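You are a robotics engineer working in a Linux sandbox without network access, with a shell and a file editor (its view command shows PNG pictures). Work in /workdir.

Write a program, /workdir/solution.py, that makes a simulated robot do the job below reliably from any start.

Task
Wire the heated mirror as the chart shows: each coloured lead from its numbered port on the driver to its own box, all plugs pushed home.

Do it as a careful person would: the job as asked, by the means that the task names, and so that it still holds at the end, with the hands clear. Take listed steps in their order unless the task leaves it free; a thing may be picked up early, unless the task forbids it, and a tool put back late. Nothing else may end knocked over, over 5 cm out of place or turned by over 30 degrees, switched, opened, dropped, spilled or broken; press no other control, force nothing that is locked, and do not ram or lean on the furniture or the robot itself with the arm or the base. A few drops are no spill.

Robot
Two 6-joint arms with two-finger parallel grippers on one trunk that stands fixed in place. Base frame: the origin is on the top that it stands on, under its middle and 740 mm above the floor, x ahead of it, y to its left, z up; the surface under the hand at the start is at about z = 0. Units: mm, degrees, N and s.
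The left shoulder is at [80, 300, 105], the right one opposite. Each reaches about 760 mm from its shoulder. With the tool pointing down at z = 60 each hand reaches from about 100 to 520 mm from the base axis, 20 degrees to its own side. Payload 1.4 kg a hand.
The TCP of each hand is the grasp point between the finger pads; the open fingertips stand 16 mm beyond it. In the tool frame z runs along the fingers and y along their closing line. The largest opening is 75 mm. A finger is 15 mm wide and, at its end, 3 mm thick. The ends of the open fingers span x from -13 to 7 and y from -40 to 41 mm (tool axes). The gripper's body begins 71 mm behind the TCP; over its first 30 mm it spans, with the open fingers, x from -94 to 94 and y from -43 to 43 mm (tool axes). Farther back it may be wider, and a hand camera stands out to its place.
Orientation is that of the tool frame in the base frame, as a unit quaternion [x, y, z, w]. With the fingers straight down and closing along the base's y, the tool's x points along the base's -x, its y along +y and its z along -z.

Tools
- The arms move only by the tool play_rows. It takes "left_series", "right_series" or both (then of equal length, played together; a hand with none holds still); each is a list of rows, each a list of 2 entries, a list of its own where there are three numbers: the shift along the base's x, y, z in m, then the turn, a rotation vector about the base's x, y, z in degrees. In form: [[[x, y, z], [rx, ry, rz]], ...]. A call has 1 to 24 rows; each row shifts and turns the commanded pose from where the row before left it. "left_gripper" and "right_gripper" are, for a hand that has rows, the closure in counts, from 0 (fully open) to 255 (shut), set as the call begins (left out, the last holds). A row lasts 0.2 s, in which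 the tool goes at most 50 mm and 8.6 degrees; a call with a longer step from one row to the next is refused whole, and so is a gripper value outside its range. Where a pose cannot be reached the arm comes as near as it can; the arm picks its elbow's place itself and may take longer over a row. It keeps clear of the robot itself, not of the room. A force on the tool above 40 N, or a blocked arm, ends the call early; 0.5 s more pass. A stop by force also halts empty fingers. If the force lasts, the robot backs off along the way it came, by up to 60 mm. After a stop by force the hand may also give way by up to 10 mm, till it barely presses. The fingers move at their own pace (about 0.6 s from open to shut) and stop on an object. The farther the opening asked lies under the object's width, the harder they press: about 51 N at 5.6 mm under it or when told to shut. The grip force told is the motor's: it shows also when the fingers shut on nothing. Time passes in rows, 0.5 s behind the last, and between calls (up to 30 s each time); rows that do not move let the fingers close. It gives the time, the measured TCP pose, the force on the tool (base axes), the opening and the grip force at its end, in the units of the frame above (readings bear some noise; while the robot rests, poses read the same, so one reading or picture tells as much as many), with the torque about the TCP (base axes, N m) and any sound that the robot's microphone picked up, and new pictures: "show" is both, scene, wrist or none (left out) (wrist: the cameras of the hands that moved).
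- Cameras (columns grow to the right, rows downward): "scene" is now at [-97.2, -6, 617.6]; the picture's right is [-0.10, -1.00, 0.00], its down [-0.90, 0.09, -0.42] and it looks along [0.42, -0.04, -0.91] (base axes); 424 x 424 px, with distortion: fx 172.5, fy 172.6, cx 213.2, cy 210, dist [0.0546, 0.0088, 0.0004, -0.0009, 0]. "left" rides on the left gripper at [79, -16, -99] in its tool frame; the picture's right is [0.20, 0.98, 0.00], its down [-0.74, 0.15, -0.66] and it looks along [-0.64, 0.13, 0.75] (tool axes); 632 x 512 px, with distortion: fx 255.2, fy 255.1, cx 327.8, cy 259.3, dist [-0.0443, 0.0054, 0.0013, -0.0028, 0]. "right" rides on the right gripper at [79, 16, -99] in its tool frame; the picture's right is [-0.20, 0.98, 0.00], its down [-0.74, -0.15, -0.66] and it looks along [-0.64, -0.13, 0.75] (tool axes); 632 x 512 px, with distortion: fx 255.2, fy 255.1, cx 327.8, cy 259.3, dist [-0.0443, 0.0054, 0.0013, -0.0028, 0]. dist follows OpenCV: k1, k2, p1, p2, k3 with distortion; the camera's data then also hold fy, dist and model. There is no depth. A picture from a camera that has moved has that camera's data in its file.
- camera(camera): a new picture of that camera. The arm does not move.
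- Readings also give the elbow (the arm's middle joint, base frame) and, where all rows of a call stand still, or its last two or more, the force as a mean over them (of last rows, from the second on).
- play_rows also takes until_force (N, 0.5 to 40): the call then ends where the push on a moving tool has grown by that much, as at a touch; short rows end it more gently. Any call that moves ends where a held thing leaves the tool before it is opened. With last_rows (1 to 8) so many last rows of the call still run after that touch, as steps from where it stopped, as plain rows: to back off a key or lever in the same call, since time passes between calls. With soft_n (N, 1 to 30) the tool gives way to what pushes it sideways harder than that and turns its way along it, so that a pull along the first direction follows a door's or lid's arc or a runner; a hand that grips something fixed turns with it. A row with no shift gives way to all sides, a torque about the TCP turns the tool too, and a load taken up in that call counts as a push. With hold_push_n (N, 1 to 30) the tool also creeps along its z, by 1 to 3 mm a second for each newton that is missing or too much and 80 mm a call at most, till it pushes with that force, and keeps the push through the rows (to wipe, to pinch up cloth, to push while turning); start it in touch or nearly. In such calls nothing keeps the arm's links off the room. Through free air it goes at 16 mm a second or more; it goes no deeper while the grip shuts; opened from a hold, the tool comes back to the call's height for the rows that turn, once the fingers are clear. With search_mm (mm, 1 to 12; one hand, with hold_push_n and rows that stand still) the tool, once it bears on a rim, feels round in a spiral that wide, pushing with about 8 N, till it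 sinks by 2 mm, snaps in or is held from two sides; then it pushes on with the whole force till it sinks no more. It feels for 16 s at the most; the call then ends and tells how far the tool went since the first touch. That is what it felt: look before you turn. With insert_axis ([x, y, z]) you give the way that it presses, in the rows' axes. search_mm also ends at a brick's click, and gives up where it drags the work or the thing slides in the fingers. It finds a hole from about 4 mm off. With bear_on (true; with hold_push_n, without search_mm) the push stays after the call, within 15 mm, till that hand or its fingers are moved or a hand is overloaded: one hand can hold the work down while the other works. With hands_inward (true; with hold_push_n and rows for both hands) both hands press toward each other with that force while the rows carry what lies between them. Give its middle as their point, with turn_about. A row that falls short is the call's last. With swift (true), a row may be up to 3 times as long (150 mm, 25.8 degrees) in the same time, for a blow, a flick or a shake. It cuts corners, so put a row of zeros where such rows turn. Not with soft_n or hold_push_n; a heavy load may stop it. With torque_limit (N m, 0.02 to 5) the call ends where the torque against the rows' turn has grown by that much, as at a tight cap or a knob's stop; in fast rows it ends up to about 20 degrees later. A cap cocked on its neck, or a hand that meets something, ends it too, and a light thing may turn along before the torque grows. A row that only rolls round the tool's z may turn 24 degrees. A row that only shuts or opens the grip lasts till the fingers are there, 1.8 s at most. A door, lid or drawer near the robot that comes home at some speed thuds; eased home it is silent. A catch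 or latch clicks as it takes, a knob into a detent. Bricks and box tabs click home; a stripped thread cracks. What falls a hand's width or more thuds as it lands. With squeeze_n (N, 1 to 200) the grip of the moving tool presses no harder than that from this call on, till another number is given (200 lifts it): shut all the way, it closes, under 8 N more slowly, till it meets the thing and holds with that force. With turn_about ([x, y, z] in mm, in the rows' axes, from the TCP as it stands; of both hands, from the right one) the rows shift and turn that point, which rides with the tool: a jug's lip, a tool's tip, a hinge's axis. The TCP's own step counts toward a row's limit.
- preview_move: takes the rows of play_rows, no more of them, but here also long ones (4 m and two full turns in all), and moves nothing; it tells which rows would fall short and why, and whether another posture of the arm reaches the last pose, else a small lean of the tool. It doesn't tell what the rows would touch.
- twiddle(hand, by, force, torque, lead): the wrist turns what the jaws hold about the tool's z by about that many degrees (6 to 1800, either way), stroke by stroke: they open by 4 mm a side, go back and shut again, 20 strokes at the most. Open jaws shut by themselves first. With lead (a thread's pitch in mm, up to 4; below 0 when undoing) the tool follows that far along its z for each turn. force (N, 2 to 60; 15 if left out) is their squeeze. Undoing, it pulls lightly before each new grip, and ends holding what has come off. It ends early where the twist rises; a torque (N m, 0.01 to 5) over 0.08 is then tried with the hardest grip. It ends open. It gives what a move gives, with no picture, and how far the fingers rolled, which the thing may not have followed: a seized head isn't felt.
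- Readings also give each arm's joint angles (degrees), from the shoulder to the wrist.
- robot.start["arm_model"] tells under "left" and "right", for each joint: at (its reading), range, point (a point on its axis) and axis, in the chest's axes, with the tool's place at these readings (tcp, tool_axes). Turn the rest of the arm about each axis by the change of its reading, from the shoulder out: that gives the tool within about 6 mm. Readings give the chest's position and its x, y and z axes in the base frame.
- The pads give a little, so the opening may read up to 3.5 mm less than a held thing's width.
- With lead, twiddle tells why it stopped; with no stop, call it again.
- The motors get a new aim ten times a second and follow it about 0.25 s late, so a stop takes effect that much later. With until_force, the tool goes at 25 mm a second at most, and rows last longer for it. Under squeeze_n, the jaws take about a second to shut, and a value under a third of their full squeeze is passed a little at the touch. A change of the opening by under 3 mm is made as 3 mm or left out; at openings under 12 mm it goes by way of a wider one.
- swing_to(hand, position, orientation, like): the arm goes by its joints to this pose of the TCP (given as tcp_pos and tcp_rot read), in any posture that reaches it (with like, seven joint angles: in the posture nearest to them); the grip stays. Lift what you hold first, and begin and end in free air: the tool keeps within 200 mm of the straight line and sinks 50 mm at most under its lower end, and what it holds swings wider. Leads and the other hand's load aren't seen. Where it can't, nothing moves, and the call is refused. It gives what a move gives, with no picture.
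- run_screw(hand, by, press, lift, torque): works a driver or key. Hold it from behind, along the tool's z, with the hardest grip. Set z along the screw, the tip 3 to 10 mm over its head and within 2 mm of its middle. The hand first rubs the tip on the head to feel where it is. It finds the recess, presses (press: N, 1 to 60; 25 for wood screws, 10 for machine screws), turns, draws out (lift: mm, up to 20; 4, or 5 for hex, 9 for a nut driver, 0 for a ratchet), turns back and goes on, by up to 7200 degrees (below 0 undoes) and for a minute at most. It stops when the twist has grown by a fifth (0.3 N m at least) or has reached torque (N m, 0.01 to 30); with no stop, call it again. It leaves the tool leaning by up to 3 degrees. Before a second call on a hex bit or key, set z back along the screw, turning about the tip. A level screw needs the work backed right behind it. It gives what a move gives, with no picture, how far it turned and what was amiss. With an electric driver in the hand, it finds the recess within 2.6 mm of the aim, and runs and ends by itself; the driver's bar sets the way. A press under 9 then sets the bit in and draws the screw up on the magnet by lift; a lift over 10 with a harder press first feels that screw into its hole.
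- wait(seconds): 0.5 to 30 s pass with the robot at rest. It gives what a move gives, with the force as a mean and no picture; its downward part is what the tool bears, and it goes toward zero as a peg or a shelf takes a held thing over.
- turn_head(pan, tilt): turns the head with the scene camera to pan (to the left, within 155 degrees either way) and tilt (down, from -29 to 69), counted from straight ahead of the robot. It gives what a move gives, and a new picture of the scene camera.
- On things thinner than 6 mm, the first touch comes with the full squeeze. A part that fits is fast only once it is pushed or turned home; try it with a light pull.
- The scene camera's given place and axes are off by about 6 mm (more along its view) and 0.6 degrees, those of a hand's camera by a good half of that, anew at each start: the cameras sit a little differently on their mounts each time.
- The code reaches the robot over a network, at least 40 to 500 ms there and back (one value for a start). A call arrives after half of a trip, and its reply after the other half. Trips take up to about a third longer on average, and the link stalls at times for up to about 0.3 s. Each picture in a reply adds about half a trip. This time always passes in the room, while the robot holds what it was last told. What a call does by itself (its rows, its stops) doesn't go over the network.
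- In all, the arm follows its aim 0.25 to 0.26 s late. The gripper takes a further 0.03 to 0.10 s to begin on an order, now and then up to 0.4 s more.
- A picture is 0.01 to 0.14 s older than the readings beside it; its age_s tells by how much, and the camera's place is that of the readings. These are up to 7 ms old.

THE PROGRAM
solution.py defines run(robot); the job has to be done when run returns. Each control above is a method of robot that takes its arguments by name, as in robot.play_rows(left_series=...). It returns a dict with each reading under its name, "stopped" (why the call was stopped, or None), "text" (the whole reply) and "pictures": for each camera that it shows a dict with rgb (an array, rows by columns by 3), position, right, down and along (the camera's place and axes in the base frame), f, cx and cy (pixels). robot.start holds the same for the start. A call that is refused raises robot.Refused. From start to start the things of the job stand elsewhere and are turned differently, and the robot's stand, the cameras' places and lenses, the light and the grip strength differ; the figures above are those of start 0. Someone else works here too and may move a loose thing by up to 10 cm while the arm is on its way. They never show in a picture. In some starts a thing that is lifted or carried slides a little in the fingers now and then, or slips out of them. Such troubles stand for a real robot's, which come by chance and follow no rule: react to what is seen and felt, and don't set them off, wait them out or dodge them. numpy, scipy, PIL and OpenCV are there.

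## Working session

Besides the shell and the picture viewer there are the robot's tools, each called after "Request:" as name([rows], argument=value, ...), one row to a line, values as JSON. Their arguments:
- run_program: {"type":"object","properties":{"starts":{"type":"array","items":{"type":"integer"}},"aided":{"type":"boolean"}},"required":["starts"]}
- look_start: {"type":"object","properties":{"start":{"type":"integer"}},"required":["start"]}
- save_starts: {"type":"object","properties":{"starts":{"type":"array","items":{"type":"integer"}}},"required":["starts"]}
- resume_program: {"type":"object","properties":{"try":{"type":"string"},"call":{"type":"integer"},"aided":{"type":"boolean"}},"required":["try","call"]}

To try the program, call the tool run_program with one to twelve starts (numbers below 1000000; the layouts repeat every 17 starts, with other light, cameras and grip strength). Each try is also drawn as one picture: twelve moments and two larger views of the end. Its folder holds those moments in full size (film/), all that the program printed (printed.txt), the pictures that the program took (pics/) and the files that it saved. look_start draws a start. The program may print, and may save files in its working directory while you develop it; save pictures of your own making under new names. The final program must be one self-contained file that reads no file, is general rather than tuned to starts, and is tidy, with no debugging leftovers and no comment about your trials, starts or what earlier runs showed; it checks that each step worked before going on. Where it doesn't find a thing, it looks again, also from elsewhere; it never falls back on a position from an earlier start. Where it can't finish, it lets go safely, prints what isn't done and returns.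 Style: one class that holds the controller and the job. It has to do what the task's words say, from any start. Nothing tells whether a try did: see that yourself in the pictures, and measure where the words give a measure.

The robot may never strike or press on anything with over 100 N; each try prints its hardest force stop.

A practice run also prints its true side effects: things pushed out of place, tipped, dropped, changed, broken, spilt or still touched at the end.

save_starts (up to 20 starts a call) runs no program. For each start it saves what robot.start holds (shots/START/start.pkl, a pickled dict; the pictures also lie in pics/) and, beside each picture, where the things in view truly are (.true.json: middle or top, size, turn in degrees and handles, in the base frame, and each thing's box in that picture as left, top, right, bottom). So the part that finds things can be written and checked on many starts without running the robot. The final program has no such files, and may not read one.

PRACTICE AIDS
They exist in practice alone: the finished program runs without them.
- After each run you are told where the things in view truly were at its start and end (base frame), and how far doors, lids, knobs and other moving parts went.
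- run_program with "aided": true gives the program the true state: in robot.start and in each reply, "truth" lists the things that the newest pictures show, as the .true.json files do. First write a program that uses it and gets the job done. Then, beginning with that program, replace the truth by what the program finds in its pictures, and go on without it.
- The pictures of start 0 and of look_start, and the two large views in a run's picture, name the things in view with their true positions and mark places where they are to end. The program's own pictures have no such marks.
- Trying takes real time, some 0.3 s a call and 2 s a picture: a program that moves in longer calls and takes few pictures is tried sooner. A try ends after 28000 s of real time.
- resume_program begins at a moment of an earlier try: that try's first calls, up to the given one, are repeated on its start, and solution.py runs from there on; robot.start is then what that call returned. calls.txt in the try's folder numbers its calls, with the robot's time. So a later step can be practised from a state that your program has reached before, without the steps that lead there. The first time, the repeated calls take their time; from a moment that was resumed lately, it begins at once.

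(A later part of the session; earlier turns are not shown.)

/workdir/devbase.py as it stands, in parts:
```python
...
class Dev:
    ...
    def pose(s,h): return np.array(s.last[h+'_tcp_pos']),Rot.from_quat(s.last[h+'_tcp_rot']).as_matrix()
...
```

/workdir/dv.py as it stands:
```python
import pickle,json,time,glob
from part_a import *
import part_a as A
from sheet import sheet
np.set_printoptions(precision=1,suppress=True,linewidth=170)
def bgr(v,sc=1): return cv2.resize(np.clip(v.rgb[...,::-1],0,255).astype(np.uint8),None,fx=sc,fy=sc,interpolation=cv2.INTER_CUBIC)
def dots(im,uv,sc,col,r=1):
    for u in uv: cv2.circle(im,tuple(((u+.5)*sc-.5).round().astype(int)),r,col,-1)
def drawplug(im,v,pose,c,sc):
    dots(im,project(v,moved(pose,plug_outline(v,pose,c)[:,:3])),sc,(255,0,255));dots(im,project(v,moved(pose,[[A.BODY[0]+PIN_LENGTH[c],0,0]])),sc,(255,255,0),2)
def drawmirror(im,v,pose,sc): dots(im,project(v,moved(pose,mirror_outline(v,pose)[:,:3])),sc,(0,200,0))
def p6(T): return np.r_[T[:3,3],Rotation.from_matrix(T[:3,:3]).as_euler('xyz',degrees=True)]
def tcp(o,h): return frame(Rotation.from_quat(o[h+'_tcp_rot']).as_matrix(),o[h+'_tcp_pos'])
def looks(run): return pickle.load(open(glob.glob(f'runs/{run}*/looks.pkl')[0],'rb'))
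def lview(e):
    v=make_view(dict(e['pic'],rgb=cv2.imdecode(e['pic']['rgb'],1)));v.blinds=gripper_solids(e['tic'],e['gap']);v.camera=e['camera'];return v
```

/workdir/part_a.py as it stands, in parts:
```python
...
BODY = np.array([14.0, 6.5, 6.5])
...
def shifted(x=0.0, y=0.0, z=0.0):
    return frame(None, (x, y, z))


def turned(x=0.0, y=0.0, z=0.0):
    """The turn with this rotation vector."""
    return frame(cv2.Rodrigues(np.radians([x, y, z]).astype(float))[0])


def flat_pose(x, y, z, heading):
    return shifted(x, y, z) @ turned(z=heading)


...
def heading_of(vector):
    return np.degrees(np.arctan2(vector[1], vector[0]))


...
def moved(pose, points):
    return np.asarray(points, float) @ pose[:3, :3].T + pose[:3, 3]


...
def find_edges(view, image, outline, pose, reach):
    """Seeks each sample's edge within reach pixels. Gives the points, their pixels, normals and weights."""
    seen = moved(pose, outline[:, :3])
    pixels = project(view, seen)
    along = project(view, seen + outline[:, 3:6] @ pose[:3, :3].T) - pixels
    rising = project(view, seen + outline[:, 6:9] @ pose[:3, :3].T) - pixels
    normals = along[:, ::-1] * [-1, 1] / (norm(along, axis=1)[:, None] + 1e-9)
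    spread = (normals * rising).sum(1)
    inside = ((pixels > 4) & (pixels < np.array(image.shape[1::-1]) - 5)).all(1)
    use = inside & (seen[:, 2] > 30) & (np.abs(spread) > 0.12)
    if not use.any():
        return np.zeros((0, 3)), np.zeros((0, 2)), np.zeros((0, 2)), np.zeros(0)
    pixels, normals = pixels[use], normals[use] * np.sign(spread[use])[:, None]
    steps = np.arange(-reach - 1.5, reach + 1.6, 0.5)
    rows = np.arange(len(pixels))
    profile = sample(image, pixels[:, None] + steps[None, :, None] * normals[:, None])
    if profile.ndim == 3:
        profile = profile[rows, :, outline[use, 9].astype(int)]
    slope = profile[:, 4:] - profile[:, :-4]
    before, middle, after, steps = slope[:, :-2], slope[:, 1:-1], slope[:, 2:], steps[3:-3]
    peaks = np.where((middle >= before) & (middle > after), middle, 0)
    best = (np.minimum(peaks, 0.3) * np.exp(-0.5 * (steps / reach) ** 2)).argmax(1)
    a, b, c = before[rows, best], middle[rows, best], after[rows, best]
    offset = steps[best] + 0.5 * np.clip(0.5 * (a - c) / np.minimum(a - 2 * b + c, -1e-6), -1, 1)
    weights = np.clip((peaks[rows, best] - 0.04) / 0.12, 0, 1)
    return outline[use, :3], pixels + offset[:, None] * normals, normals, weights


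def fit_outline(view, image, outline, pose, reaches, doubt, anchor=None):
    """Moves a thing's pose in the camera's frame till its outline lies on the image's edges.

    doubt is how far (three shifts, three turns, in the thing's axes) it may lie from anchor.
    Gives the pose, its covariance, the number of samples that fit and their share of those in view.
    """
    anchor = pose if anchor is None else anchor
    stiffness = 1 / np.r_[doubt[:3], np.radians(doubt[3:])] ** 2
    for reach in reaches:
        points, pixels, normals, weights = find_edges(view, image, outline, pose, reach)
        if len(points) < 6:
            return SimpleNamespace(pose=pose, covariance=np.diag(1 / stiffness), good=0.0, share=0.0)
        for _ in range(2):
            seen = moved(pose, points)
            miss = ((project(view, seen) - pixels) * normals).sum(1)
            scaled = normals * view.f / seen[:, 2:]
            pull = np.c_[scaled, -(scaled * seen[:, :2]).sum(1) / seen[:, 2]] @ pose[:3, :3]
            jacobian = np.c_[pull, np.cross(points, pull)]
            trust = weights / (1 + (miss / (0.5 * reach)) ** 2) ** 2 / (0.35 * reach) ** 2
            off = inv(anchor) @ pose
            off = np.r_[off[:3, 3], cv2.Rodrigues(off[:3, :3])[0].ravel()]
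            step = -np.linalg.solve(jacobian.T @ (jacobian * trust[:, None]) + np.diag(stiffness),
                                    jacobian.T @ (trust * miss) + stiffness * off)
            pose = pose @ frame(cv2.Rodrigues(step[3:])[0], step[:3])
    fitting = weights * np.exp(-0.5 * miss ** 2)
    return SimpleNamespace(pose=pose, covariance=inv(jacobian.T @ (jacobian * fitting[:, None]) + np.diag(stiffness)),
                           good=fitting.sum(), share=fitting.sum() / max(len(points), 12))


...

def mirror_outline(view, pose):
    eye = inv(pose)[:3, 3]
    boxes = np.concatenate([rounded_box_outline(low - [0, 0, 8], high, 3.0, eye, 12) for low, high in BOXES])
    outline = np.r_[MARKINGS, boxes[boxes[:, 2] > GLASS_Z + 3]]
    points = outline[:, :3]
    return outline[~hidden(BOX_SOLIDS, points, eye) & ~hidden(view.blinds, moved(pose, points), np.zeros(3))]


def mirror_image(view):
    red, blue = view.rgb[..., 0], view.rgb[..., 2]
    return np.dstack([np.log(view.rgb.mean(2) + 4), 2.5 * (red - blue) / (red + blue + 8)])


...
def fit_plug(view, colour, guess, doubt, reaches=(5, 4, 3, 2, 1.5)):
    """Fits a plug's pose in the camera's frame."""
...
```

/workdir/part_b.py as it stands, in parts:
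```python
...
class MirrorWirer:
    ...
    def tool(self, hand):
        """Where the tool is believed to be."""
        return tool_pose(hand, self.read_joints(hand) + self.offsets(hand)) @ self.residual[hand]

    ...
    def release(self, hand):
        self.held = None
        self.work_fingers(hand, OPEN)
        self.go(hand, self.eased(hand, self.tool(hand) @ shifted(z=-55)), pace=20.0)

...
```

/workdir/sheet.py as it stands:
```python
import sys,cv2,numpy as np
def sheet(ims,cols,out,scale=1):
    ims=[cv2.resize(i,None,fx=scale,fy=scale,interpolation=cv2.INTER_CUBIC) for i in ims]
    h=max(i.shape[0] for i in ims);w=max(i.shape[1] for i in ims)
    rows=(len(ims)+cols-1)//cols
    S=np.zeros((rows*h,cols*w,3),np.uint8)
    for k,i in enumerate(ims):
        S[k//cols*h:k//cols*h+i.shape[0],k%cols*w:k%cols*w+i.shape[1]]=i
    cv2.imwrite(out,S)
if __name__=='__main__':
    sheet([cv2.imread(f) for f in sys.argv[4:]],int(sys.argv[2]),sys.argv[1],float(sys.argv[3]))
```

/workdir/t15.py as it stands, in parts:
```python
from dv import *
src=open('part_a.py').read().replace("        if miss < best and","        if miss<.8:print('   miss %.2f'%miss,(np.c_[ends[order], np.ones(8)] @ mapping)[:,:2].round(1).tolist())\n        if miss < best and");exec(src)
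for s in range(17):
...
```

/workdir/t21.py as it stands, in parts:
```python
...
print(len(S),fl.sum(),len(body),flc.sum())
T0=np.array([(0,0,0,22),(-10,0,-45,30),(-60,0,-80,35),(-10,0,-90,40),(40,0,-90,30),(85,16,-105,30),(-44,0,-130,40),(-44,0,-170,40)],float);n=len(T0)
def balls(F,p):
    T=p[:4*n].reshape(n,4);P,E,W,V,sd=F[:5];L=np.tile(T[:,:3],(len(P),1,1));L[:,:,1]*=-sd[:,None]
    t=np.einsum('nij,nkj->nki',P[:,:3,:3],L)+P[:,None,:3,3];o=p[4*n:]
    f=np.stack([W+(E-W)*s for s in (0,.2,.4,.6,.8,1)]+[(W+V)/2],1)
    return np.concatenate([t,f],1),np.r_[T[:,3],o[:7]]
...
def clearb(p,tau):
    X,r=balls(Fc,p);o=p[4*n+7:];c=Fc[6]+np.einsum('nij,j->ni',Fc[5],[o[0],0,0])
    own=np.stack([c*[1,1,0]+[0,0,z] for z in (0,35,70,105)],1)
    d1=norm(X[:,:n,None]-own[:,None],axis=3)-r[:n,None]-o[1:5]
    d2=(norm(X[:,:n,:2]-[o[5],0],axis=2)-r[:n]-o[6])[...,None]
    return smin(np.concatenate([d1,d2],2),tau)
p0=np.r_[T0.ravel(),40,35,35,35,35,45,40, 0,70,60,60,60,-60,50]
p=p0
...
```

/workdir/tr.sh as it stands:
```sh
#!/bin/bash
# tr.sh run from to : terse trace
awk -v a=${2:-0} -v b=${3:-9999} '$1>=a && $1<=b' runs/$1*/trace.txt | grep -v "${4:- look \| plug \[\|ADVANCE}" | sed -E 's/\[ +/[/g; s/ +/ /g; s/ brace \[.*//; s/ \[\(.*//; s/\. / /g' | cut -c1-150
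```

```bash
cd /workdir; python3 - <<'EOF'
s=open('t21.py').read()
s=s.replace("T0=np.array([(0,0,0,22),(-10,0,-45,30),(-60,0,-80,35),(-10,0,-90,40),(40,0,-90,30),(85,16,-105,30),(-44,0,-130,40),(-44,0,-170,40)],float);n=len(T0)",
"T0=np.array([(0,30,10,18),(-10,50,-45,15),(-90,50,-100,22),(0,50,-85,18),(85,10,-92,20),(-44,50,-150,25)],float);n=len(T0)")
s=s.replace("L=np.tile(T[:,:3],(len(P),1,1));L[:,:,1]*=-sd[:,None]","T=np.r_[T,T*[1,-1,1,1]];L=np.tile(T[:,:3],(len(P),1,1))")
s=s.replace("X[:,:n,None]","X[:,:2*n,None]").replace("r[:n,None]","r[:2*n,None]").replace("X[:,:n,:2]","X[:,:2*n,:2]").replace("r[:n]-o[6]","r[:2*n]-o[6]")
s=s.replace("40,35,35,35,35,45,40, 0,70,60,60,60,-60,50]","30,35,30,30,35,60,45, 0,40,45,45,45,0,50]")
open('t22.py','w').write(s)
EOF
time python3 t22.py; python3 - <<'EOF'
import cv2,glob
f=sorted(glob.glob('/workdir/runs/020_start5/film/*'));print(f[-4:])
EOF
```

```text
1703 463 552 42
[[   8.1   41.7   34.1   12.2]
 [ -50.6   67.   -54.    12.1]
 [-109.5   45.6  -90.2   15.5]
 [   9.1   56.4  -75.6   14.2]
 [  90.5   33.1  -91.2   13.8]
 [ -84.2   77.1 -155.9   18.5]] [ 40.4  29.4  29.8  16.7  33.6  79.6  37.2  28.6   7.5  36.5   5.1  35.9 104.5  22.9]
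[-22.5 -14.9  -5.    1.2   8.1  19.6  39.3] [-20.7 -13.4  -2.1]
[-31.3 -20.4  -8.3   0.1   8.5  21.4  31.3] [-10.   -1.4   2.3]
['/workdir/runs/020_start5/film/08_183s.png', '/workdir/runs/020_start5/film/09_183s.png', '/workdir/runs/020_start5/film/10_191s.png', '/workdir/runs/020_start5/film/11_191s.png']
real	1m35.820s
user	1m27.326s
sys	0m12.229s
```

```bash
cd /workdir
./tr.sh 017_start5 194 382 "XXXX" | grep -v "plug \[\|ADVANCE" | sed -E 's/ corr.*//' | awk '/ look /{l=$4" "$5" "$6" "$7;next}{print $0, "|", l; l=""}' | cut -c1-140 | head -120
```

```text
194 334 plan yellow LAMP A from [-15.2 162.1 56.7] [inf 0.2 inf 0.5 2.1 inf inf inf] 1 END lean 0 | l 183 0.65 
200 343 INSERT yellow left LAMP A lean 0 mirror [242.7 -287.9 10.1] | l 64 0.55 NOREG
202 347 at [-32 -3.1 43.4 -0.4 -8 0.1] true [-28.9 -2.2 46 ] 101 held [1 -0.7 2.3 -8.1]  | l 329 0.83 
206 356 braced right [-3.9, -0.2, 21.2] | r 104 0.75 
207 356 at [-31.9 -2.9 43 -0.4 -8.6 0.2] true [-28.9 -2.2 46 ] 101 held [1.1 -0.7 2.4 -9.6]  | l 332 0.84 
209 358 at [-31.8 -1 0.1 0.2 -1.3 0.1] true [-28.5 -0.3 2 ] 92 held [1.1 -0.7 2.5 -9.6] UNTRUE | l 287 0.80 
211 364 FAILED LAMP A [242.6 -288.2 10.1] | 
211 364 LAY yellow left [10 120 0.] | 
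213 366 at [-15.9 0.7 51.2 -6.1 -0.8 -0.2] true [-12.8 1.8 52.5] 92 held [0.9 -0.8 2.1 -10.1] UNTRUE | l 328 0.81 
215 368 at [-14.4 -1.9 7.9 -0.2 -0 -0 ] true [-11.4 -1.6 9.5] 91 held [0.6 -1 1.7 -8.2] UNTRUE | l 269 0.80 
220 377 refresh [10 120 -0.] -> [19 131.2 38.2] | l 318 0.77 
220 377 plan yellow LAMP A from [19 131.2 38.2] [inf inf inf 0.5 2.2 inf inf inf] 3 END lean -10 | 
222 382 plan yellow LAMP A from [17.2 130.9 42.4] [inf inf inf 0.5 2.2 inf inf inf] 3 END lean -10 | l 258 0.68 
232 394 INSERT yellow left LAMP A lean -10 mirror [241.8 -288.9 10 ] | l 89 0.61 
234 398 at [-39.3 -6.5 27.9 1.3 -9.8 -0.4] true [-34.6 -5.6 31.5] 99 held [4.1 -0.3 2.9 -9.7] UNTRUE | l 329 0.80 
234 398 FAILED LAMP A [242 -288.7 10 ] | 
234 398 LAY yellow left [-35 105 72.] | 
236 402 at [-14.7 0.9 52.2 -0.7 0.7 -0.2] true [-9.6 1.4 54.5] 89 held [1.6 -1.3 0.9 -7.8]  | l 275 0.74 
238 404 at [-14.1 1 8.8 -0.1 0 0.2] true [-9.6 1.4 11.5] 90 held [2.7 -1.2 1.6 -8.8]  | l 173 0.70 
243 410 refresh [-35 105 72.] -> [-38.2 111.2 85 ] | l 285 0.76 
243 410 plan yellow LAMP A from [-38.2 111.2 85 ] [inf inf inf 0.8 2.7 2.7 2.9 inf] 3 END lean -10 | 
245 415 plan yellow LAMP A from [-38.5 111.8 84.4] [inf inf inf 0.8 2.7 2.8 3 inf] 3 END lean -10 | l 277 0.79 
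251 423 INSERT yellow left LAMP A lean -10 mirror [242.1 -289.2 10 ] | l 95 0.60 
253 428 at [-36.1 -5.1 36 0.7 -5.4 -0.4] true [-34.2 -4.6 36.8] 93 held [2.2 -0 1.7 -5.9]  | l 336 0.81 
257 436 braced right [-1.8, -0.9, 21.1] | r 148 0.76 
258 436 at [-36 -5.2 35.9 0.7 -5.8 -0.3] true [-34.2 -4.6 36.8] 93 held [1.9 -0.4 1.4 -6.8]  | l 339 0.82 
260 438 at [-31.2 -1.8 7.8 -0.9 -0.1 0.2] true [-28.5 -1.8 8.8] 88 held [1.5 -0.7 1 -5.6]  | l 277 0.69 
262 440 at [-23.8 -2.3 -0.8 -0.1 0.3 -0.1] true [-21.6 -1.6 -0.3] 88 held [-0.8 -1.2 -0.2 -4.5]  | l 236 0.60 
264 442 at [-15.3 -0.9 -0.4 -0.2 0.2 -0.1] true [-13.2 -0.2 -0 ] 88 held none  | l 211 0.56 
266 444 at [-12.9 0.1 -0.6 -0 0.1 -0 ] true [-11 0.4 0.1] 88 held none  | l 205 0.55 
268 452 HEARD snap | 
268 452 push 14 True | 
271 454 SETBACK the mirror is not where it was | l 167 0.47 NOREG
274 462 LAY yellow left [-20 135 120.] | 
275 469 STOP stopped in row 24 (left hand): the held thing left the tool; the commanded pose is now the measured one | 
283 486 depth yellow LAMP A 1.7 | r 428 0.83 
283 486 plan yellow LAMP A from [64 155 0.] [2.5 0.2 0.6 0.5 2.1 inf inf inf] 1 END lean 0 | 
287 503 depth yellow LAMP A 2.6 | l 271 0.78 
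287 503 plan yellow LAMP A from [63.1 155 -0 ] [2.5 0.2 0.6 0.4 2.1 inf inf inf] 1 END lean 0 | 
289 506 depth yellow LAMP A 5.2 | l 230 0.75 
291 508 depth yellow LAMP A 5.0 | l 220 0.75 
294 512 INSERT yellow left LAMP A lean 0 mirror [272.4 -219.7 38.4] | l 229 0.73 
296 515 at [-5 -0.2 5.4 4.2 -4.8 0.8] true [-3.7 -0.6 6 ] 85 held [-0.9 -0.3 -2.7 1.6]  | l 235 0.83 
300 525 braced right [-1.2, -1.7, 21.3] | r 118 0.79 
301 525 at [-5 -0.5 5.8 4.3 -4.9 0.8] true [-3.7 -0.6 6 ] 84 held [-0.7 -0.3 -2.8 2.3]  | l 225 0.80 
303 526 at [-5.2 -0.3 5.8 -0.2 -4.6 1.5] true [-3.7 -0.6 3 ] 84 held [-0.6 -0.4 -3 2.4]  | l 231 0.78 
304 528 HEARD pop | 
305 528 at [-82.5 6.5 13.2 -2.1 7.1 -4.6] true [-85.4 5 16 ] 71 held [0.1 -0.2 -2.2 2.9]  | l 286 0.86 
307 532 at [-55.8 -6.2 15.5 -2.8 4.7 0.4] true [-55.8 -6.1 12 ] 74 held [1.8 -0.4 -3.1 2.7]  | l 314 0.83 
309 534 at [-32.2 -2.4 1.1 -0.3 0 0.4] true [-33.4 -2.3 -1 ] 79 held [1.8 -0.5 -3.7 4.8]  | l 270 0.79 
311 536 at [-19.6 1.5 -6.2 1 4.2 0.2] true [-21 1.8 -8 ] 80 held [1.9 -0.5 -3.7 4.7] UNTRUE | l 245 0.75 
313 538 at [-10.4 -1.4 0.5 -0.5 0.3 -0.2] true [-11.5 -0.7 -1 ] 84 held [1.7 -0.6 -3.8 7.9] UNTRUE | l 246 0.75 
315 539 at [-12.4 -0.9 1.9 -0.3 2.7 0.1] true [-12.9 -0.9 0 ] 84 held [1.9 -0.5 -3.5 7.4]  | l 252 0.77 
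317 546 push 14 False | 
318 546 at [-8.4 -0.9 -0.7 -0.4 4.3 0.1] true [-9.3 -1.2 -2 ] 83 held [1.9 -0.5 -3.4 8.3]  | l 238 0.74 
319 552 push 19 False | 
320 552 at [-8.5 0.5 1.1 -0.3 4.6 0 ] true [-8.9 1 0 ] 83 held [1.8 -0.5 -3.2 10.4]  | l 241 0.74 
323 555 at [-20.3 -1.9 -1.4 -0.2 1.1 0 ] true [-21.4 -1.7 -4 ] 88 held [1.2 -0.7 -4.3 9.6] UNTRUE | l 267 0.83 
325 556 at [-16.1 0 -0.9 0.1 -0.3 0.2] true [-16.7 0.9 -3 ] 89 held [1.4 -0.7 -4 9.7] UNTRUE | l 259 0.84 
327 558 at [-14 1.8 -4 0.6 -0.5 0.1] true [-14.6 1.8 -6 ] 89 held [1.5 -0.6 -3.9 10.1] UNTRUE | l 254 0.85 
329 559 at [-14.7 0.4 -3.2 0.2 -0.2 -0.2] true [-15.3 1 -5 ] 89 held [1.6 -0.6 -4 9.6] UNTRUE | l 255 0.84 
331 560 at [-12.4 -0.6 -1.3 -0 0.4 -0.2] true [-13.7 -0.2 -3 ] 89 held [1.7 -0.6 -3.8 10.2] UNTRUE | l 254 0.84 
333 568 push 14 False | 
334 568 at [-8.6 -2.5 -1.6 -1 2.5 0 ] true [-9.2 -2.6 -3 ] 87 held [1.7 -0.6 -3.5 10.5] UNTRUE | l 243 0.80 
337 576 FAILED LAMP A [272.3 -219.3 38.6] | 
337 576 LAY yellow left [10 105 0.] | 
339 579 at [-18.2 1.6 52.9 -7.8 2.5 -0.1] true [-19.1 1.4 50.5] 87 held [0.7 -0.8 -4.8 13.2] UNTRUE | l 317 0.81 
341 581 at [-14.2 0.5 7.6 -1.3 -0.1 0.3] true [-14.5 -1 5.5] 89 held [1.2 -0.7 -4.4 10.2] UNTRUE | l 262 0.80 
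346 590 refresh [10 105 0.] -> [16 114.6 39.9] | l 302 0.73 
346 590 plan yellow LAMP A from [16 114.6 39.9] [inf 0.3 inf 0.3 1.4 inf inf inf] 1 END lean 0 | 
348 594 plan yellow LAMP A from [15.6 113.7 40.4] [inf 0.2 inf 0.3 1.4 inf inf inf] 1 END lean 0 | l 229 0.72 
354 602 INSERT yellow left LAMP A lean 0 mirror [272.5 -219.7 38.6] | l 93 0.57 
356 605 at [-31.9 -1.5 36.1 0.5 0.1 0.2] true [-31.5 0 37 ] 90 held [0.3 -0.7 -0 -0.6]  | l 320 0.83 
360 615 braced right [2.5, 0.5, 24.8] | r 117 0.79 
361 615 at [-32.1 -1.3 36.3 0.5 0.1 0.2] true [-31.5 0 37 ] 90 held [-0.3 -0.9 -0.9 -1 ]  | l 314 0.82 
363 617 at [-31.6 -1.3 1.4 -0.4 0.3 -0.4] true [-30.7 -0.6 2 ] 90 held [0.3 -0.6 0.1 -0.4]  | l 268 0.77 
365 618 at [-25.8 1.5 -2 -0.1 -0.2 -0.2] true [-25.4 2.8 -1 ] 91 held [0.1 -0.8 -0.3 -1 ]  | l 261 0.75 
367 620 at [-17.1 -1.5 0.5 -0.4 0 -0 ] true [-16.5 -0.5 1 ] 90 held [0.9 -0.4 1.2 -1.4]  | l 245 0.73 
369 622 at [-12.8 -1.4 -0.1 -0.2 0.2 0.4] true [-11.5 -0.7 1 ] 90 held [0.1 -0.8 -0.3 -1.2]  | l 233 0.71 
371 623 at [-11.6 1.4 0.5 0.1 0 -0 ] true [-10.4 2.3 2 ] 90 held [0.4 -0.6 0.3 -1.1]  | l 241 0.72 
373 624 at [-10.2 1 0.4 0.1 0.1 -0 ] true [-9.6 1.6 2 ] 90 held [0.1 -0.7 -0 -1.1]  | l 233 0.71 
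375 632 HEARD snap | 
375 632 push 14 True | 
376 632 at [-1.2 -0.4 -0.1 0 1 0.3] true [0.5 -0.2 1 ] 89 held none  | l 214 0.66 
380 642 SEATED LAMP A [273.1 -219.3 38.7] | 
380 642 refresh -> | 
382 647 plan green 4 from [188.2 274 125.8] [inf 3.7 4.2 4.2 3.7 3.4 3.9 3.7] 5 [-65 105 -156.] | l 217 0.80 
```

```bash
cd /workdir; cat > t23.py <<'EOF'
from dv import *
# lying plugs near the hand: fit variants against the true height and tilt
def cases(runs):
    for r in runs:
        for e in looks(r):
            if e['hand']=='scene' or e['held'] or not e['reg']: continue
            M=[t for t in e['truth'] if t['name']=='heated mirror']
            if not M: continue
            T=e['mirror']@inv(flat_pose(*M[0]['centre'][:2],0,M[0]['yaw']+90));tool=e['camera']@e['tic']
            for t in e['truth']:
                if not t['name'].endswith('plug'): continue
                p=moved(T,t['centre']);m=moved(inv(e['mirror']),p)
                if norm((p-tool[:3,3])[:2])<25 and tool[2,3]<105 and p[2]<30 and (np.abs(m[:2])<A.GLASS_HALF).all() and e['gap']>20:
                    yield r,e,t['name'].split()[0],flat_pose(*p,t['yaw']+90+heading_of(T[:,0]))@turned(y=t['tilt']-90),t
def rest(camera,pose,ground):
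    eye=camera[:3,3];h=ground+A.BODY[2]+A.BODY[0]*abs(pose[2,0]);pose=pose.copy();pose[:3,3]=eye+(pose[:3,3]-eye)*(h-eye[2])/(pose[2,3]-eye[2]);return pose
if __name__=='__main__':
  for r,e,c,P,t in cases(['017_start0','017_start13','017_start5']):
    v=lview(e);cam=e['camera'];g=rest(cam,flat_pose(*P[:3,3],heading_of(P[:,0])),12);out=[]
    for sz,sp in((.15,.2),(.5,6),(1.5,6),(5,10)):
        p=g
        for i in range(3):
            f=fit_plug(v,c,inv(cam)@p,(8,8,sz,2,sp,15));q=cam@f.pose;p=rest(cam,q,12)
        out.append('%4.1f %3.0f %.2f'%(q[2,3],p6(q)[4],f.share))
    print(r[4:],e['n'],c[0],'h%3.0f'%(cam@e['tic'])[2,3],'fw' if (P[:3,3]-cam[:3,3])@P[:3,0]>0 else 'bw','true',t['centre'][2],t['tilt']-90,'|',' | '.join(out))
EOF
python3 t23.py | awk '{k=$1" "$3" "$7" "$8" "$9} 1' | head -100 | awk 'NR%2==1'
```

```text
start0 54 y h 95 bw true 19.0 -1 | 18.5   0 0.90 | 19.0   2 0.90 | 19.3   1 0.90 | 23.8  -3 0.90
start0 58 y h 34 bw true 19.0 -1 | 18.5  -0 0.80 | 21.3 -14 0.86 | 20.6 -13 0.85 | 19.8 -13 0.86
start0 62 y h 35 bw true 19.0 0 | 18.5  -0 0.82 | 21.0 -13 0.86 | 20.5 -13 0.86 | 20.4 -13 0.86
start0 80 y h 92 bw true 20.0 0 | 18.5  -0 0.72 | 18.8   0 0.72 | 19.6   8 0.71 | 24.2  16 0.75
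start0 84 y h 29 bw true 20.0 0 | 18.5   0 0.69 | 19.0   3 0.67 | 18.8   4 0.67 | 17.0   5 0.67
start0 101 y h 51 bw true 19.0 0 | 18.5  -0 0.81 | 18.9   2 0.80 | 19.1   2 0.80 | 20.6   1 0.80
start0 118 y h 86 fw true 22.0 -6 | 18.5  -0 0.75 | 20.1  -7 0.74 | 20.0  -7 0.74 | 15.4 -20 0.83
start0 122 y h 29 fw true 22.0 -5 | 18.5   0 0.47 | 19.1   3 0.48 | 19.3   3 0.47 | 23.0   2 0.46
start0 152 y h 53 bw true 21.0 9 | 18.5  -0 0.76 | 21.3 -13 0.82 | 20.9 -12 0.83 | 20.6 -12 0.82
start0 156 y h 28 bw true 21.0 9 | 18.5  -0 0.58 | 20.6 -12 0.64 | 18.9 -10 0.66 | 14.3  -5 0.69
start0 171 y h 89 fw true 21.0 12 | 18.5  -0 0.92 | 20.7  -9 0.94 | 20.5  -9 0.94 | 19.2 -11 0.94
start0 175 y h 29 fw true 21.0 12 | 18.5  -0 0.64 | 18.5   1 0.64 | 19.1  -9 0.66 | 16.5 -14 0.67
start0 186 y h 92 fw true 19.0 0 | 18.5   0 0.93 | 19.1   3 0.93 | 19.0   3 0.93 | 17.5   2 0.94
start0 190 y h 28 fw true 19.0 0 | 18.5  -0 0.52 | 18.6   1 0.51 | 17.9   0 0.52 | 16.0  -2 0.53
start0 224 y h 52 fw true 21.0 9 | 18.5  -0 0.85 | 20.5  -9 0.87 | 20.4  -9 0.86 | 20.1  -9 0.86
start0 228 y h 29 fw true 21.0 9 | 18.5  -0 0.44 | 20.9 -10 0.48 | 20.6 -11 0.48 | 15.5 -17 0.57
start0 239 y h 51 fw true 21.0 9 | 18.5  -0 0.86 | 20.4  -8 0.88 | 20.4  -8 0.88 | 20.2  -8 0.88
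start0 243 y h 29 fw true 21.0 9 | 18.5  -0 0.49 | 20.5  -9 0.48 | 20.1 -10 0.48 | 15.8 -19 0.52
start13 58 y h 49 fw true 19.0 0 | 18.5  -0 0.94 | 18.8  -1 0.94 | 19.3  -1 0.94 | 20.1   1 0.95
start13 102 y h 92 fw true 20.0 5 | 18.5  -0 0.88 | 19.5  -4 0.88 | 19.4  -4 0.88 | 21.1  -3 0.88
start13 106 y h 30 fw true 20.0 5 | 18.5   0 0.55 | 19.2  -4 0.53 | 19.2  -3 0.53 | 19.6  -3 0.52
start13 114 y h 87 fw true 20.0 5 | 18.5  -0 0.91 | 19.5  -4 0.92 | 20.0  -3 0.92 | 22.8   0 0.92
start13 118 y h 28 fw true 20.0 5 | 18.5  -0 0.43 | 20.4  -8 0.44 | 20.3  -9 0.43 | 20.1  -9 0.44
start13 126 y h 51 fw true 20.0 5 | 18.5   0 0.68 | 20.5  -8 0.73 | 20.4  -8 0.72 | 21.1  -7 0.73
start5 58 y h 98 bw true 19.0 0 | 18.5  -0 0.89 | 19.6  -5 0.90 | 20.0  -6 0.89 | 23.3 -13 0.90
start5 62 y h 34 bw true 19.0 0 | 18.5  -0 0.73 | 20.2  -9 0.76 | 20.8  -8 0.76 | 22.6  -9 0.77
start5 66 y h 34 bw true 19.0 0 | 18.5   0 0.68 | 18.8   0 0.67 | 20.2  -1 0.68 | 21.7  -3 0.69
start5 81 y h 49 fw true 19.0 0 | 18.5  -0 0.96 | 19.0  -3 0.96 | 18.9  -3 0.96 | 18.3  -3 0.97
start5 144 y h 86 fw true 19.0 0 | 18.5   0 0.91 | 18.9   2 0.91 | 19.6   2 0.91 | 23.7   4 0.91
start5 148 y h 32 fw true 19.0 0 | 18.5  -0 0.90 | 18.6   0 0.90 | 19.3   1 0.90 | 19.9   1 0.91
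start5 194 y h 95 bw true 20.0 7 | 18.5  -0 0.87 | 20.0  -8 0.88 | 20.0  -8 0.88 | 21.4 -10 0.88
start5 198 y h 29 bw true 20.0 7 | 18.5  -0 0.76 | 19.9  -7 0.79 | 21.2  -8 0.80 | 23.2 -10 0.81
start5 224 y h 48 bw true 20.0 8 | 18.5  -0 0.78 | 20.4  -8 0.82 | 20.7  -8 0.82 | 21.5  -9 0.81
start5 228 y h 30 bw true 20.0 8 | 18.5  -0 0.62 | 20.9 -13 0.68 | 20.9 -13 0.68 | 21.5 -12 0.67
start5 245 y h 90 bw true 19.0 4 | 18.5  -0 0.88 | 18.8  -1 0.88 | 18.7  -1 0.88 | 18.0  -1 0.87
start5 249 y h 29 bw true 19.0 4 | 18.5  -0 0.76 | 19.1  -3 0.76 | 18.6  -2 0.75 | 17.0  -2 0.77
start5 350 y h 48 bw true 19.0 0 | 18.5  -0 0.78 | 19.4  -4 0.79 | 18.8  -3 0.79 | 17.8  -2 0.79
start5 454 g h 92 bw true 22.0 -10 | 18.6  -1 0.52 | 18.7  -3 0.52 | 19.2  -3 0.52 | 28.2  -2 0.61
start5 458 g h 29 bw true 19.0 -1 | 18.5  -0 0.11 | 18.7   1 0.11 | 18.7   1 0.11 | 19.1   2 0.11
start5 465 g h 48 bw true 22.0 -10 | 18.5  -0 0.14 | 19.1   2 0.14 | 19.1   2 0.14 | 18.7   2 0.18
```

```bash
cd /workdir; ./tr.sh 017_start0 0 200 " look \| plug \[\|ADVANCE\| at \[" | cut -c1-135 | awk '/ plan /{l=$0;next}{if(l)print l;l="";print}'
```

```text
 17 42 plan yellow 1 from [41.6 -350.3 -164.6] [inf inf inf inf inf 2 2.3 2.2] 5 [-65 -75 144.]
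 25 52 LAY yellow right [-65 -75 144.]
 34 69 refresh [-65 -75 144.] [54.2 -391.5 -165.3] -> [-56.1 -86.9 128.9] [53.7 -391.7 -165.4]
 36 75 plan yellow LAMP A from [49.8 -390.2 -132.5] [inf inf inf inf inf 2.4 2.7 2.6] 5 [-80 0 -132.]
 42 84 LAY yellow right [-80 0 -132.]
 52 102 refresh [-53.8 -84.9 129 ] [-80 0 -132.] -> [21.7 -174.7 164.4] [-78 0 168.2]
 54 108 plan yellow 1 from [21.7 -175 164.8] [inf inf inf inf inf 1.9 inf 2.1] 5 [-80 -75 -144.]
 64 120 LAY yellow right [-80 -75 -144.]
 73 134 refresh [-80 -75 -144.] [-78.6 0.3 168 ] -> [-74.3 -73.7 178 ] [-51.8 -30.4 -155.1]
 80 163 plan yellow 1 from [-72.1 -74.2 -179.9] [inf 1.2 inf 1.9 inf 1.2 1.4 1.4] 1 [-5 -135 -120.]
 86 171 LAY yellow left [-5 -135 -120.]
 95 188 refresh [-5 -135 -120.] [-51.5 -30.3 -155.2] -> [-11.7 -136.3 -151.8] [-52.6 -31.1 -156.8]
 99 202 plan yellow 1 from [-11.3 -136.3 -151.3] [inf inf inf inf inf 1.2 1.4 1.4] 5 [-5 -90 -132.]
105 211 LAY yellow right [-5 -90 -132.]
114 223 refresh [-5 -90 -132.] [-52.7 -31.4 -156.8] -> [-8.1 -84.5 -118.3] [-40.8 -27.8 -171 ]
118 240 plan yellow 1 from [-10.2 -87.4 -127.5] [0.2 1.2 1.5 1.6 inf 1.2 1.4 1.4] 0 END lean 0
122 246 SETBACK the yellow plug is not where it was
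150 342 plan yellow 1 from [-41.2 -28.4 -169.8] [inf 1.2 1.6 1.4 inf 1.2 1.4 1.4] 1 [-80 -30 -132.]
160 354 LAY yellow left [-80 -30 -132.]
169 370 refresh [-80 -30 -132.] [-6.4 -82.8 -124.5] -> [-80.1 -31.5 -137.1] [-5.9 -78.9 -98.9]
171 376 plan yellow 1 from [-83.4 -34.3 -139.5] [0.2 1.2 1.5 1.4 inf 1.2 1.4 1.4] 0 END lean 0
177 383 SETBACK the yellow plug is not where it was
186 417 plan yellow 1 from [-5.8 -79.1 -97.8] [0.2 inf inf inf inf 1.2 1.4 1.4] 0 END lean 0
192 425 INSERT yellow left 1 lean 0 mirror [287.3 -30 -12.2]
198 441 braced right [0.1, -0.5, 20.7]
```

```bash
cd /workdir; python3 - <<'EOF'
from dv import *
L=[e for e in looks('017_start0') if e['hand']!='scene']
ims=[]
for n in (38,50,76,98,116,146,170,184):
    e=min(L,key=lambda e:abs(e['n']-n));v=lview(e);im=bgr(v);cv2.putText(im,'%d %s'%(e['n'],e['hand']),(5,20),0,.7,(255,0,255),2);ims.append(cv2.resize(im[:420],None,fx=.62,fy=.62,interpolation=cv2.INTER_AREA))
sheet(ims,4,'v/a.png')
EOF
```

```text
(no output)
```

View /workdir/v/a.png

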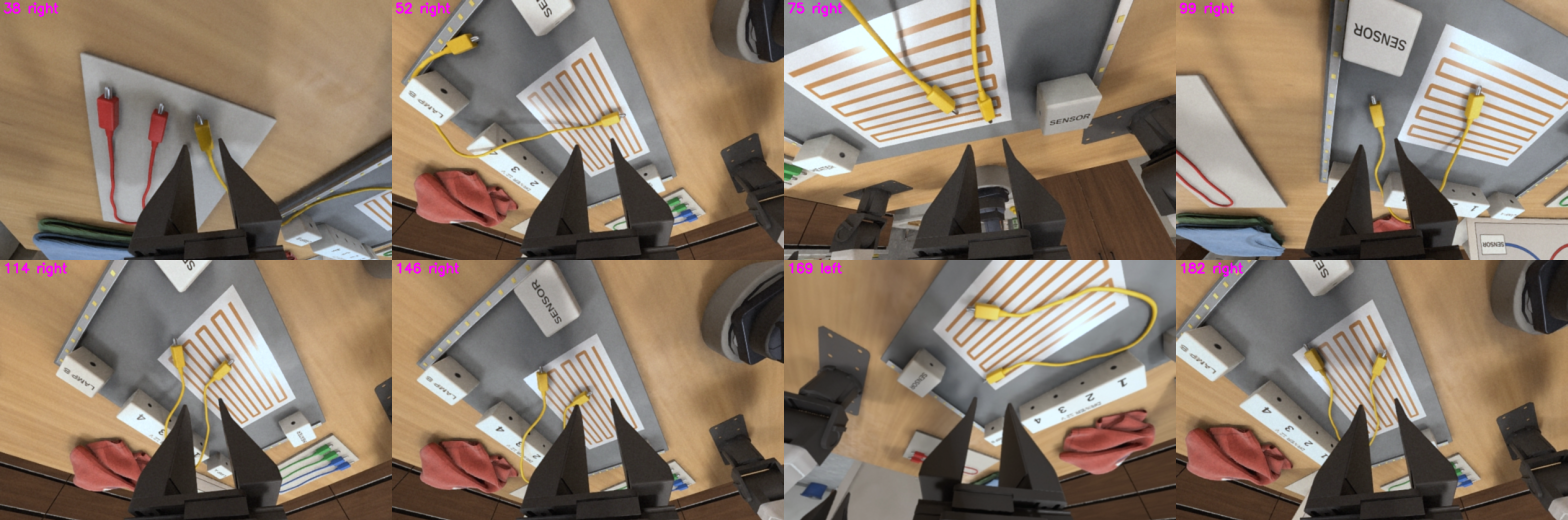

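```bash
cd /workdir; cat > t24.py <<'EOF'
from dv import *
import collections
R=collections.defaultdict(list)
for r in ['017_start0','017_start13','017_start5','012_start0','012_start13','011_start0','011_start13']:
    try: L=looks(r)
    except Exception as x: continue
    for e in L:
        if e['hand']=='scene' or not e['held'] or not e.get('reg',1) or e['held']['hand']!=e['hand'] or 'taken' not in e['held']: continue
        h=e['held'];c=h['colour'];tool=e['camera']@e['tic'];P=tool@h['pose']
        T=[t for t in e['truth'] if t['name']==c+' plug' and abs(t['centre'][2]-P[2,3])<8 and norm(np.array(t['centre'][:2])-P[:2,3])<45]
        if not T: continue
        t=min(T,key=lambda t:abs(t['centre'][2]-P[2,3]));v=lview(e)
        f=fit_plug(v,c,e['tic']@h['pose'],(3,1,3,1,5,2))
        if f.share<.5: continue
        Q=e['camera']@f.pose
        R[(r,'fw' if h['taken'][0,0]<0 else 'bw',e['hand'][0],round(h['taken'][0,3],2))].append((Q[2,3]-t['centre'][2],P[2,3]-t['centre'][2],p6(Q)[4]+t['tilt']-90,(inv(e['tic'])@f.pose)[1,3],f.share))
for k,v in R.items():
    v=np.array(v);print(k[:3],len(v),'raw dz %.1f+-%.1f prior dz %.1f pitch %.1f+-%.1f y %.1f share %.2f'%(v[:,0].mean(),v[:,0].std(),v[:,1].mean(),v[:,2].mean(),v[:,2].std(),v[:,3].mean(),v[:,4].mean()))
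EOF
python3 t24.py
```

```text
('017_start0', 'bw', 'r') 2 raw dz 0.5+-0.0 prior dz 0.1 pitch -3.0+-0.1 y -0.1 share 0.87
('017_start0', 'bw', 'r') 2 raw dz -0.3+-0.0 prior dz -0.5 pitch -2.3+-0.7 y -0.3 share 0.83
('017_start0', 'bw', 'r') 2 raw dz 0.5+-0.0 prior dz -0.8 pitch -2.0+-0.2 y -0.3 share 0.79
('017_start0', 'bw', 'l') 2 raw dz 0.0+-0.7 prior dz -2.0 pitch -0.7+-0.9 y 0.0 share 0.88
('017_start0', 'bw', 'r') 2 raw dz 1.9+-0.4 prior dz 0.1 pitch -1.7+-0.3 y 0.0 share 0.73
('017_start0', 'bw', 'l') 2 raw dz -1.0+-0.5 prior dz -2.4 pitch 1.8+-2.1 y 0.2 share 0.88
('017_start0', 'fw', 'l') 9 raw dz 0.8+-0.4 prior dz 0.1 pitch -1.7+-1.0 y -0.1 share 0.76
('017_start13', 'bw', 'r') 2 raw dz 0.9+-0.4 prior dz 0.1 pitch -2.6+-0.6 y -0.0 share 0.86
('017_start13', 'bw', 'r') 2 raw dz -0.2+-0.3 prior dz 0.5 pitch -1.7+-0.2 y -0.8 share 0.86
('017_start13', 'fw', 'r') 9 raw dz -0.3+-0.4 prior dz -0.8 pitch -2.2+-0.8 y -0.4 share 0.77
('017_start5', 'bw', 'r') 2 raw dz -0.3+-0.4 prior dz -1.1 pitch -1.3+-0.1 y -0.2 share 0.79
('017_start5', 'bw', 'r') 2 raw dz 0.0+-0.0 prior dz -1.1 pitch -2.1+-0.3 y -0.2 share 0.75
('017_start5', 'bw', 'r') 2 raw dz -0.1+-0.4 prior dz -1.2 pitch -2.0+-0.2 y -0.1 share 0.85
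('017_start5', 'fw', 'r') 9 raw dz 0.2+-0.5 prior dz -0.2 pitch -1.0+-0.9 y 0.1 share 0.69
('017_start5', 'fw', 'r') 2 raw dz 0.9+-0.3 prior dz 0.0 pitch -0.2+-0.5 y -0.1 share 0.89
('017_start5', 'fw', 'l') 15 raw dz 0.8+-0.7 prior dz -0.2 pitch -1.1+-1.5 y -0.1 share 0.80
('017_start5', 'bw', 'l') 5 raw dz -0.3+-0.5 prior dz -2.2 pitch 1.0+-1.1 y 0.7 share 0.81
('017_start5', 'bw', 'l') 3 raw dz -1.0+-0.3 prior dz -2.8 pitch 0.4+-0.9 y 0.9 share 0.78
('017_start5', 'bw', 'l') 4 raw dz 0.0+-0.3 prior dz -0.7 pitch -1.6+-0.4 y 0.6 share 0.72
('017_start5', 'bw', 'l') 19 raw dz -0.7+-1.3 prior dz 1.6 pitch -4.1+-3.2 y 0.5 share 0.78
('017_start5', 'bw', 'l') 8 raw dz -0.7+-0.8 prior dz -1.0 pitch -1.3+-0.9 y 0.6 share 0.74
('017_start5', 'bw', 'r') 2 raw dz 1.8+-0.6 prior dz 1.2 pitch -3.9+-0.2 y 0.0 share 0.71
('017_start5', 'fw', 'r') 10 raw dz 1.8+-0.4 prior dz 1.0 pitch -0.2+-0.9 y -0.1 share 0.92
```

```bash
cd /workdir; for r in 017_start0 017_start13 017_start5; do grep -E " at \[| push " runs/$r/trace.txt | sed -E 's/\[ +/[/g; s/ +/ /g' | awk '/ push /{if(!p)print "--",l;print;p=1;next}{if(p==1){print;p=2}else{p=0};l=$0}' | cut -c1-120; done | grep -v "^--" | paste - - | cut -c1-150
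```

```text
211 458 push 14 False	212 458 at [-5. 0.3 1.5 -0. 1.4 -0.4] true [-4.3 -0.6 2. ] 89 held [-1.1 -0.2 0.8 -1.8] 
213 464 push 19 True	214 464 at [-1.8 -1.1 0.4 -0.3 -1.5 3.4] true [-0.6 -1. 0. ] 92 held [-0.1 0. 0.6 -0.8] 
 80 147 push 14 False	 81 147 at [-3.9 -0.4 0.2 0.5 0.5 0.1] true [-5.8 1.3 0.8] 90 held [-1.1 -0.4 1.1 -1.6] 
 82 153 push 19 False	 83 153 at [-2.5 -0.4 -0.2 0.7 -0.4 -0.1] true [-2.7 0.4 0.9] 90 held [-0.8 -0.4 0.9 -1.3] 
 84 158 push 24 True	 87 161 at [1. -1.3 -0.5 -0.6 -9.1 3. ] true [-1. -0.3 0.1] 94 held [-0.4 -0.5 -0.2 4.5] 
107 195 push 14 False	108 195 at [-2. -0.1 0.3 0.5 -0.8 0.2] true [-1.4 0.4 0.9] 91 held [-1.3 0. 0.9 -0. ] 
185 318 push 14 True	186 318 at [-0.1 0.1 0.5 -0.5 -0.1 0.3] true [0.5 -1.3 0.6] 90 held [-1.2 0.4 -0.7 2. ] 
268 452 push 14 True	296 515 at [-5. -0.2 5.4 4.2 -4.8 0.8] true [-3.7 -0.6 6. ] 85 held [-0.9 -0.3 -2.7 1.6] 
317 546 push 14 False	318 546 at [-8.4 -0.9 -0.7 -0.4 4.3 0.1] true [-9.3 -1.2 -2. ] 83 held [1.9 -0.5 -3.4 8.3] 
319 552 push 19 False	320 552 at [-8.5 0.5 1.1 -0.3 4.6 0. ] true [-8.9 1. 0. ] 83 held [1.8 -0.5 -3.2 10.4] 
333 568 push 14 False	334 568 at [-8.6 -2.5 -1.6 -1. 2.5 0. ] true [-9.2 -2.6 -3. ] 87 held [1.7 -0.6 -3.5 10.5] UNTRUE
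375 632 push 14 True	376 632 at [-1.2 -0.4 -0.1 0. 1. 0.3] true [0.5 -0.2 1. ] 89 held none 
442 750 push 14 False	443 750 at [-5.6 -0.1 1.9 -0.7 0.2 -0.9] true [-4.6 0.6 1. ] 91 held [-1.7 0. 1.6 -1.1] 
444 755 push 19 True	445 755 at [-1.6 0. 1. -1.7 -4.1 -1.9] true [0.6 0.2 0. ] 94 held [-1.3 -0.2 1.2 -0.9] 
```

```bash
cd /workdir
cat > t25.py <<'EOF'
from dv import *
src=open('part_a.py').read()
def variant(minspread,spacing):
    g={};exec(src.replace('np.abs(spread) > 0.12','np.abs(spread) > %f'%minspread).replace('3.0, eye, 12)','3.0, eye, %d)'%spacing),g);return g
V=[variant(*a) for a in((.12,12),(.3,12),(.3,6),(.5,6))]
R=[]
for r in ['017_start0','017_start5']:
    for e in looks(r):
        if e['hand']=='scene' or e['n']%3 and not(250<e['n']<272 or 196<e['n']<202): continue
        tool=inv(e['mirror'])@e['camera']@e['tic']
        if (np.abs(tool[:2,3])>A.GLASS_HALF).any(): continue
        v=lview(e);g=inv(e['camera'])@e['mirror'];im=mirror_image(v);row=[]
        for G in V:
            d=np.array([25,25,15,5,5,5]);f=G['fit_outline'](v,im,G['mirror_outline'](v,g),g,(4,3,2,1.5),d);al=[]
            for sx in(-13,13):
                h=f.pose@shifted(sx);a=G['fit_outline'](v,im,G['mirror_outline'](v,h),h,(4,3,2,1.5),d)
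                if norm((inv(f.pose)@a.pose)[:3,3])>6: al.append(a.share)
            t=inv(f.pose)@e['tic'];row+=[f.good,f.share,max(al+[0]),norm(t[:3,3]-tool[:3,3])]
        R.append(row)
        if row[1]<.6: print(r[4:],e['n'],'z%.0f'%tool[2,3],*['%3.0f %.2f %.2f %.1f |'%tuple(row[i:i+4]) for i in range(0,16,4)])
R=np.array(R);np.set_printoptions(precision=2)
for i in range(0,16,4): print('share',np.percentile(R[:,i+1],[2,10,50]),'alias',np.percentile(R[:,i+2],[50,90,100]),'margin',np.percentile(R[:,i+1]-R[:,i+2],[0,5,50]))
EOF
python3 t25.py
```

```text
start5 200 z29  62 0.54 0.20 0.3 |  59 0.53 0.21 0.4 |  83 0.55 0.24 1.2 |  75 0.53 0.24 1.1 |
start5 251 z29  96 0.60 0.26 0.1 |  92 0.59 0.24 0.2 | 102 0.55 0.22 0.2 | 102 0.55 0.22 0.2 |
start5 264 z43 211 0.56 0.40 0.1 | 162 0.56 0.44 0.1 | 170 0.51 0.39 0.2 | 104 0.54 0.36 0.3 |
start5 266 z43 204 0.55 0.38 0.0 | 155 0.55 0.40 0.1 | 164 0.50 0.43 0.5 | 101 0.54 0.39 0.5 |
start5 269 z45 154 0.42 0.29 0.9 | 107 0.40 0.35 1.1 | 116 0.37 0.31 1.1 |  69 0.39 0.29 1.2 |
start5 271 z45 109 0.29 0.47 3.5 |  89 0.30 0.47 2.8 | 100 0.30 0.46 2.7 |  38 0.20 0.35 1.5 |
start5 354 z30  94 0.56 0.33 0.1 |  89 0.60 0.35 0.1 | 105 0.55 0.27 0.1 |  98 0.56 0.27 0.1 |
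share [0.52 0.64 0.81] alias [0.49 0.57 0.62] margin [-0.18  0.18  0.33]
share [0.51 0.63 0.81] alias [0.49 0.57 0.62] margin [-0.16  0.16  0.32]
share [0.48 0.59 0.77] alias [0.45 0.54 0.61] margin [-0.16  0.14  0.31]
share [0.51 0.59 0.78] alias [0.45 0.55 0.62] margin [-0.15  0.19  0.31]
```

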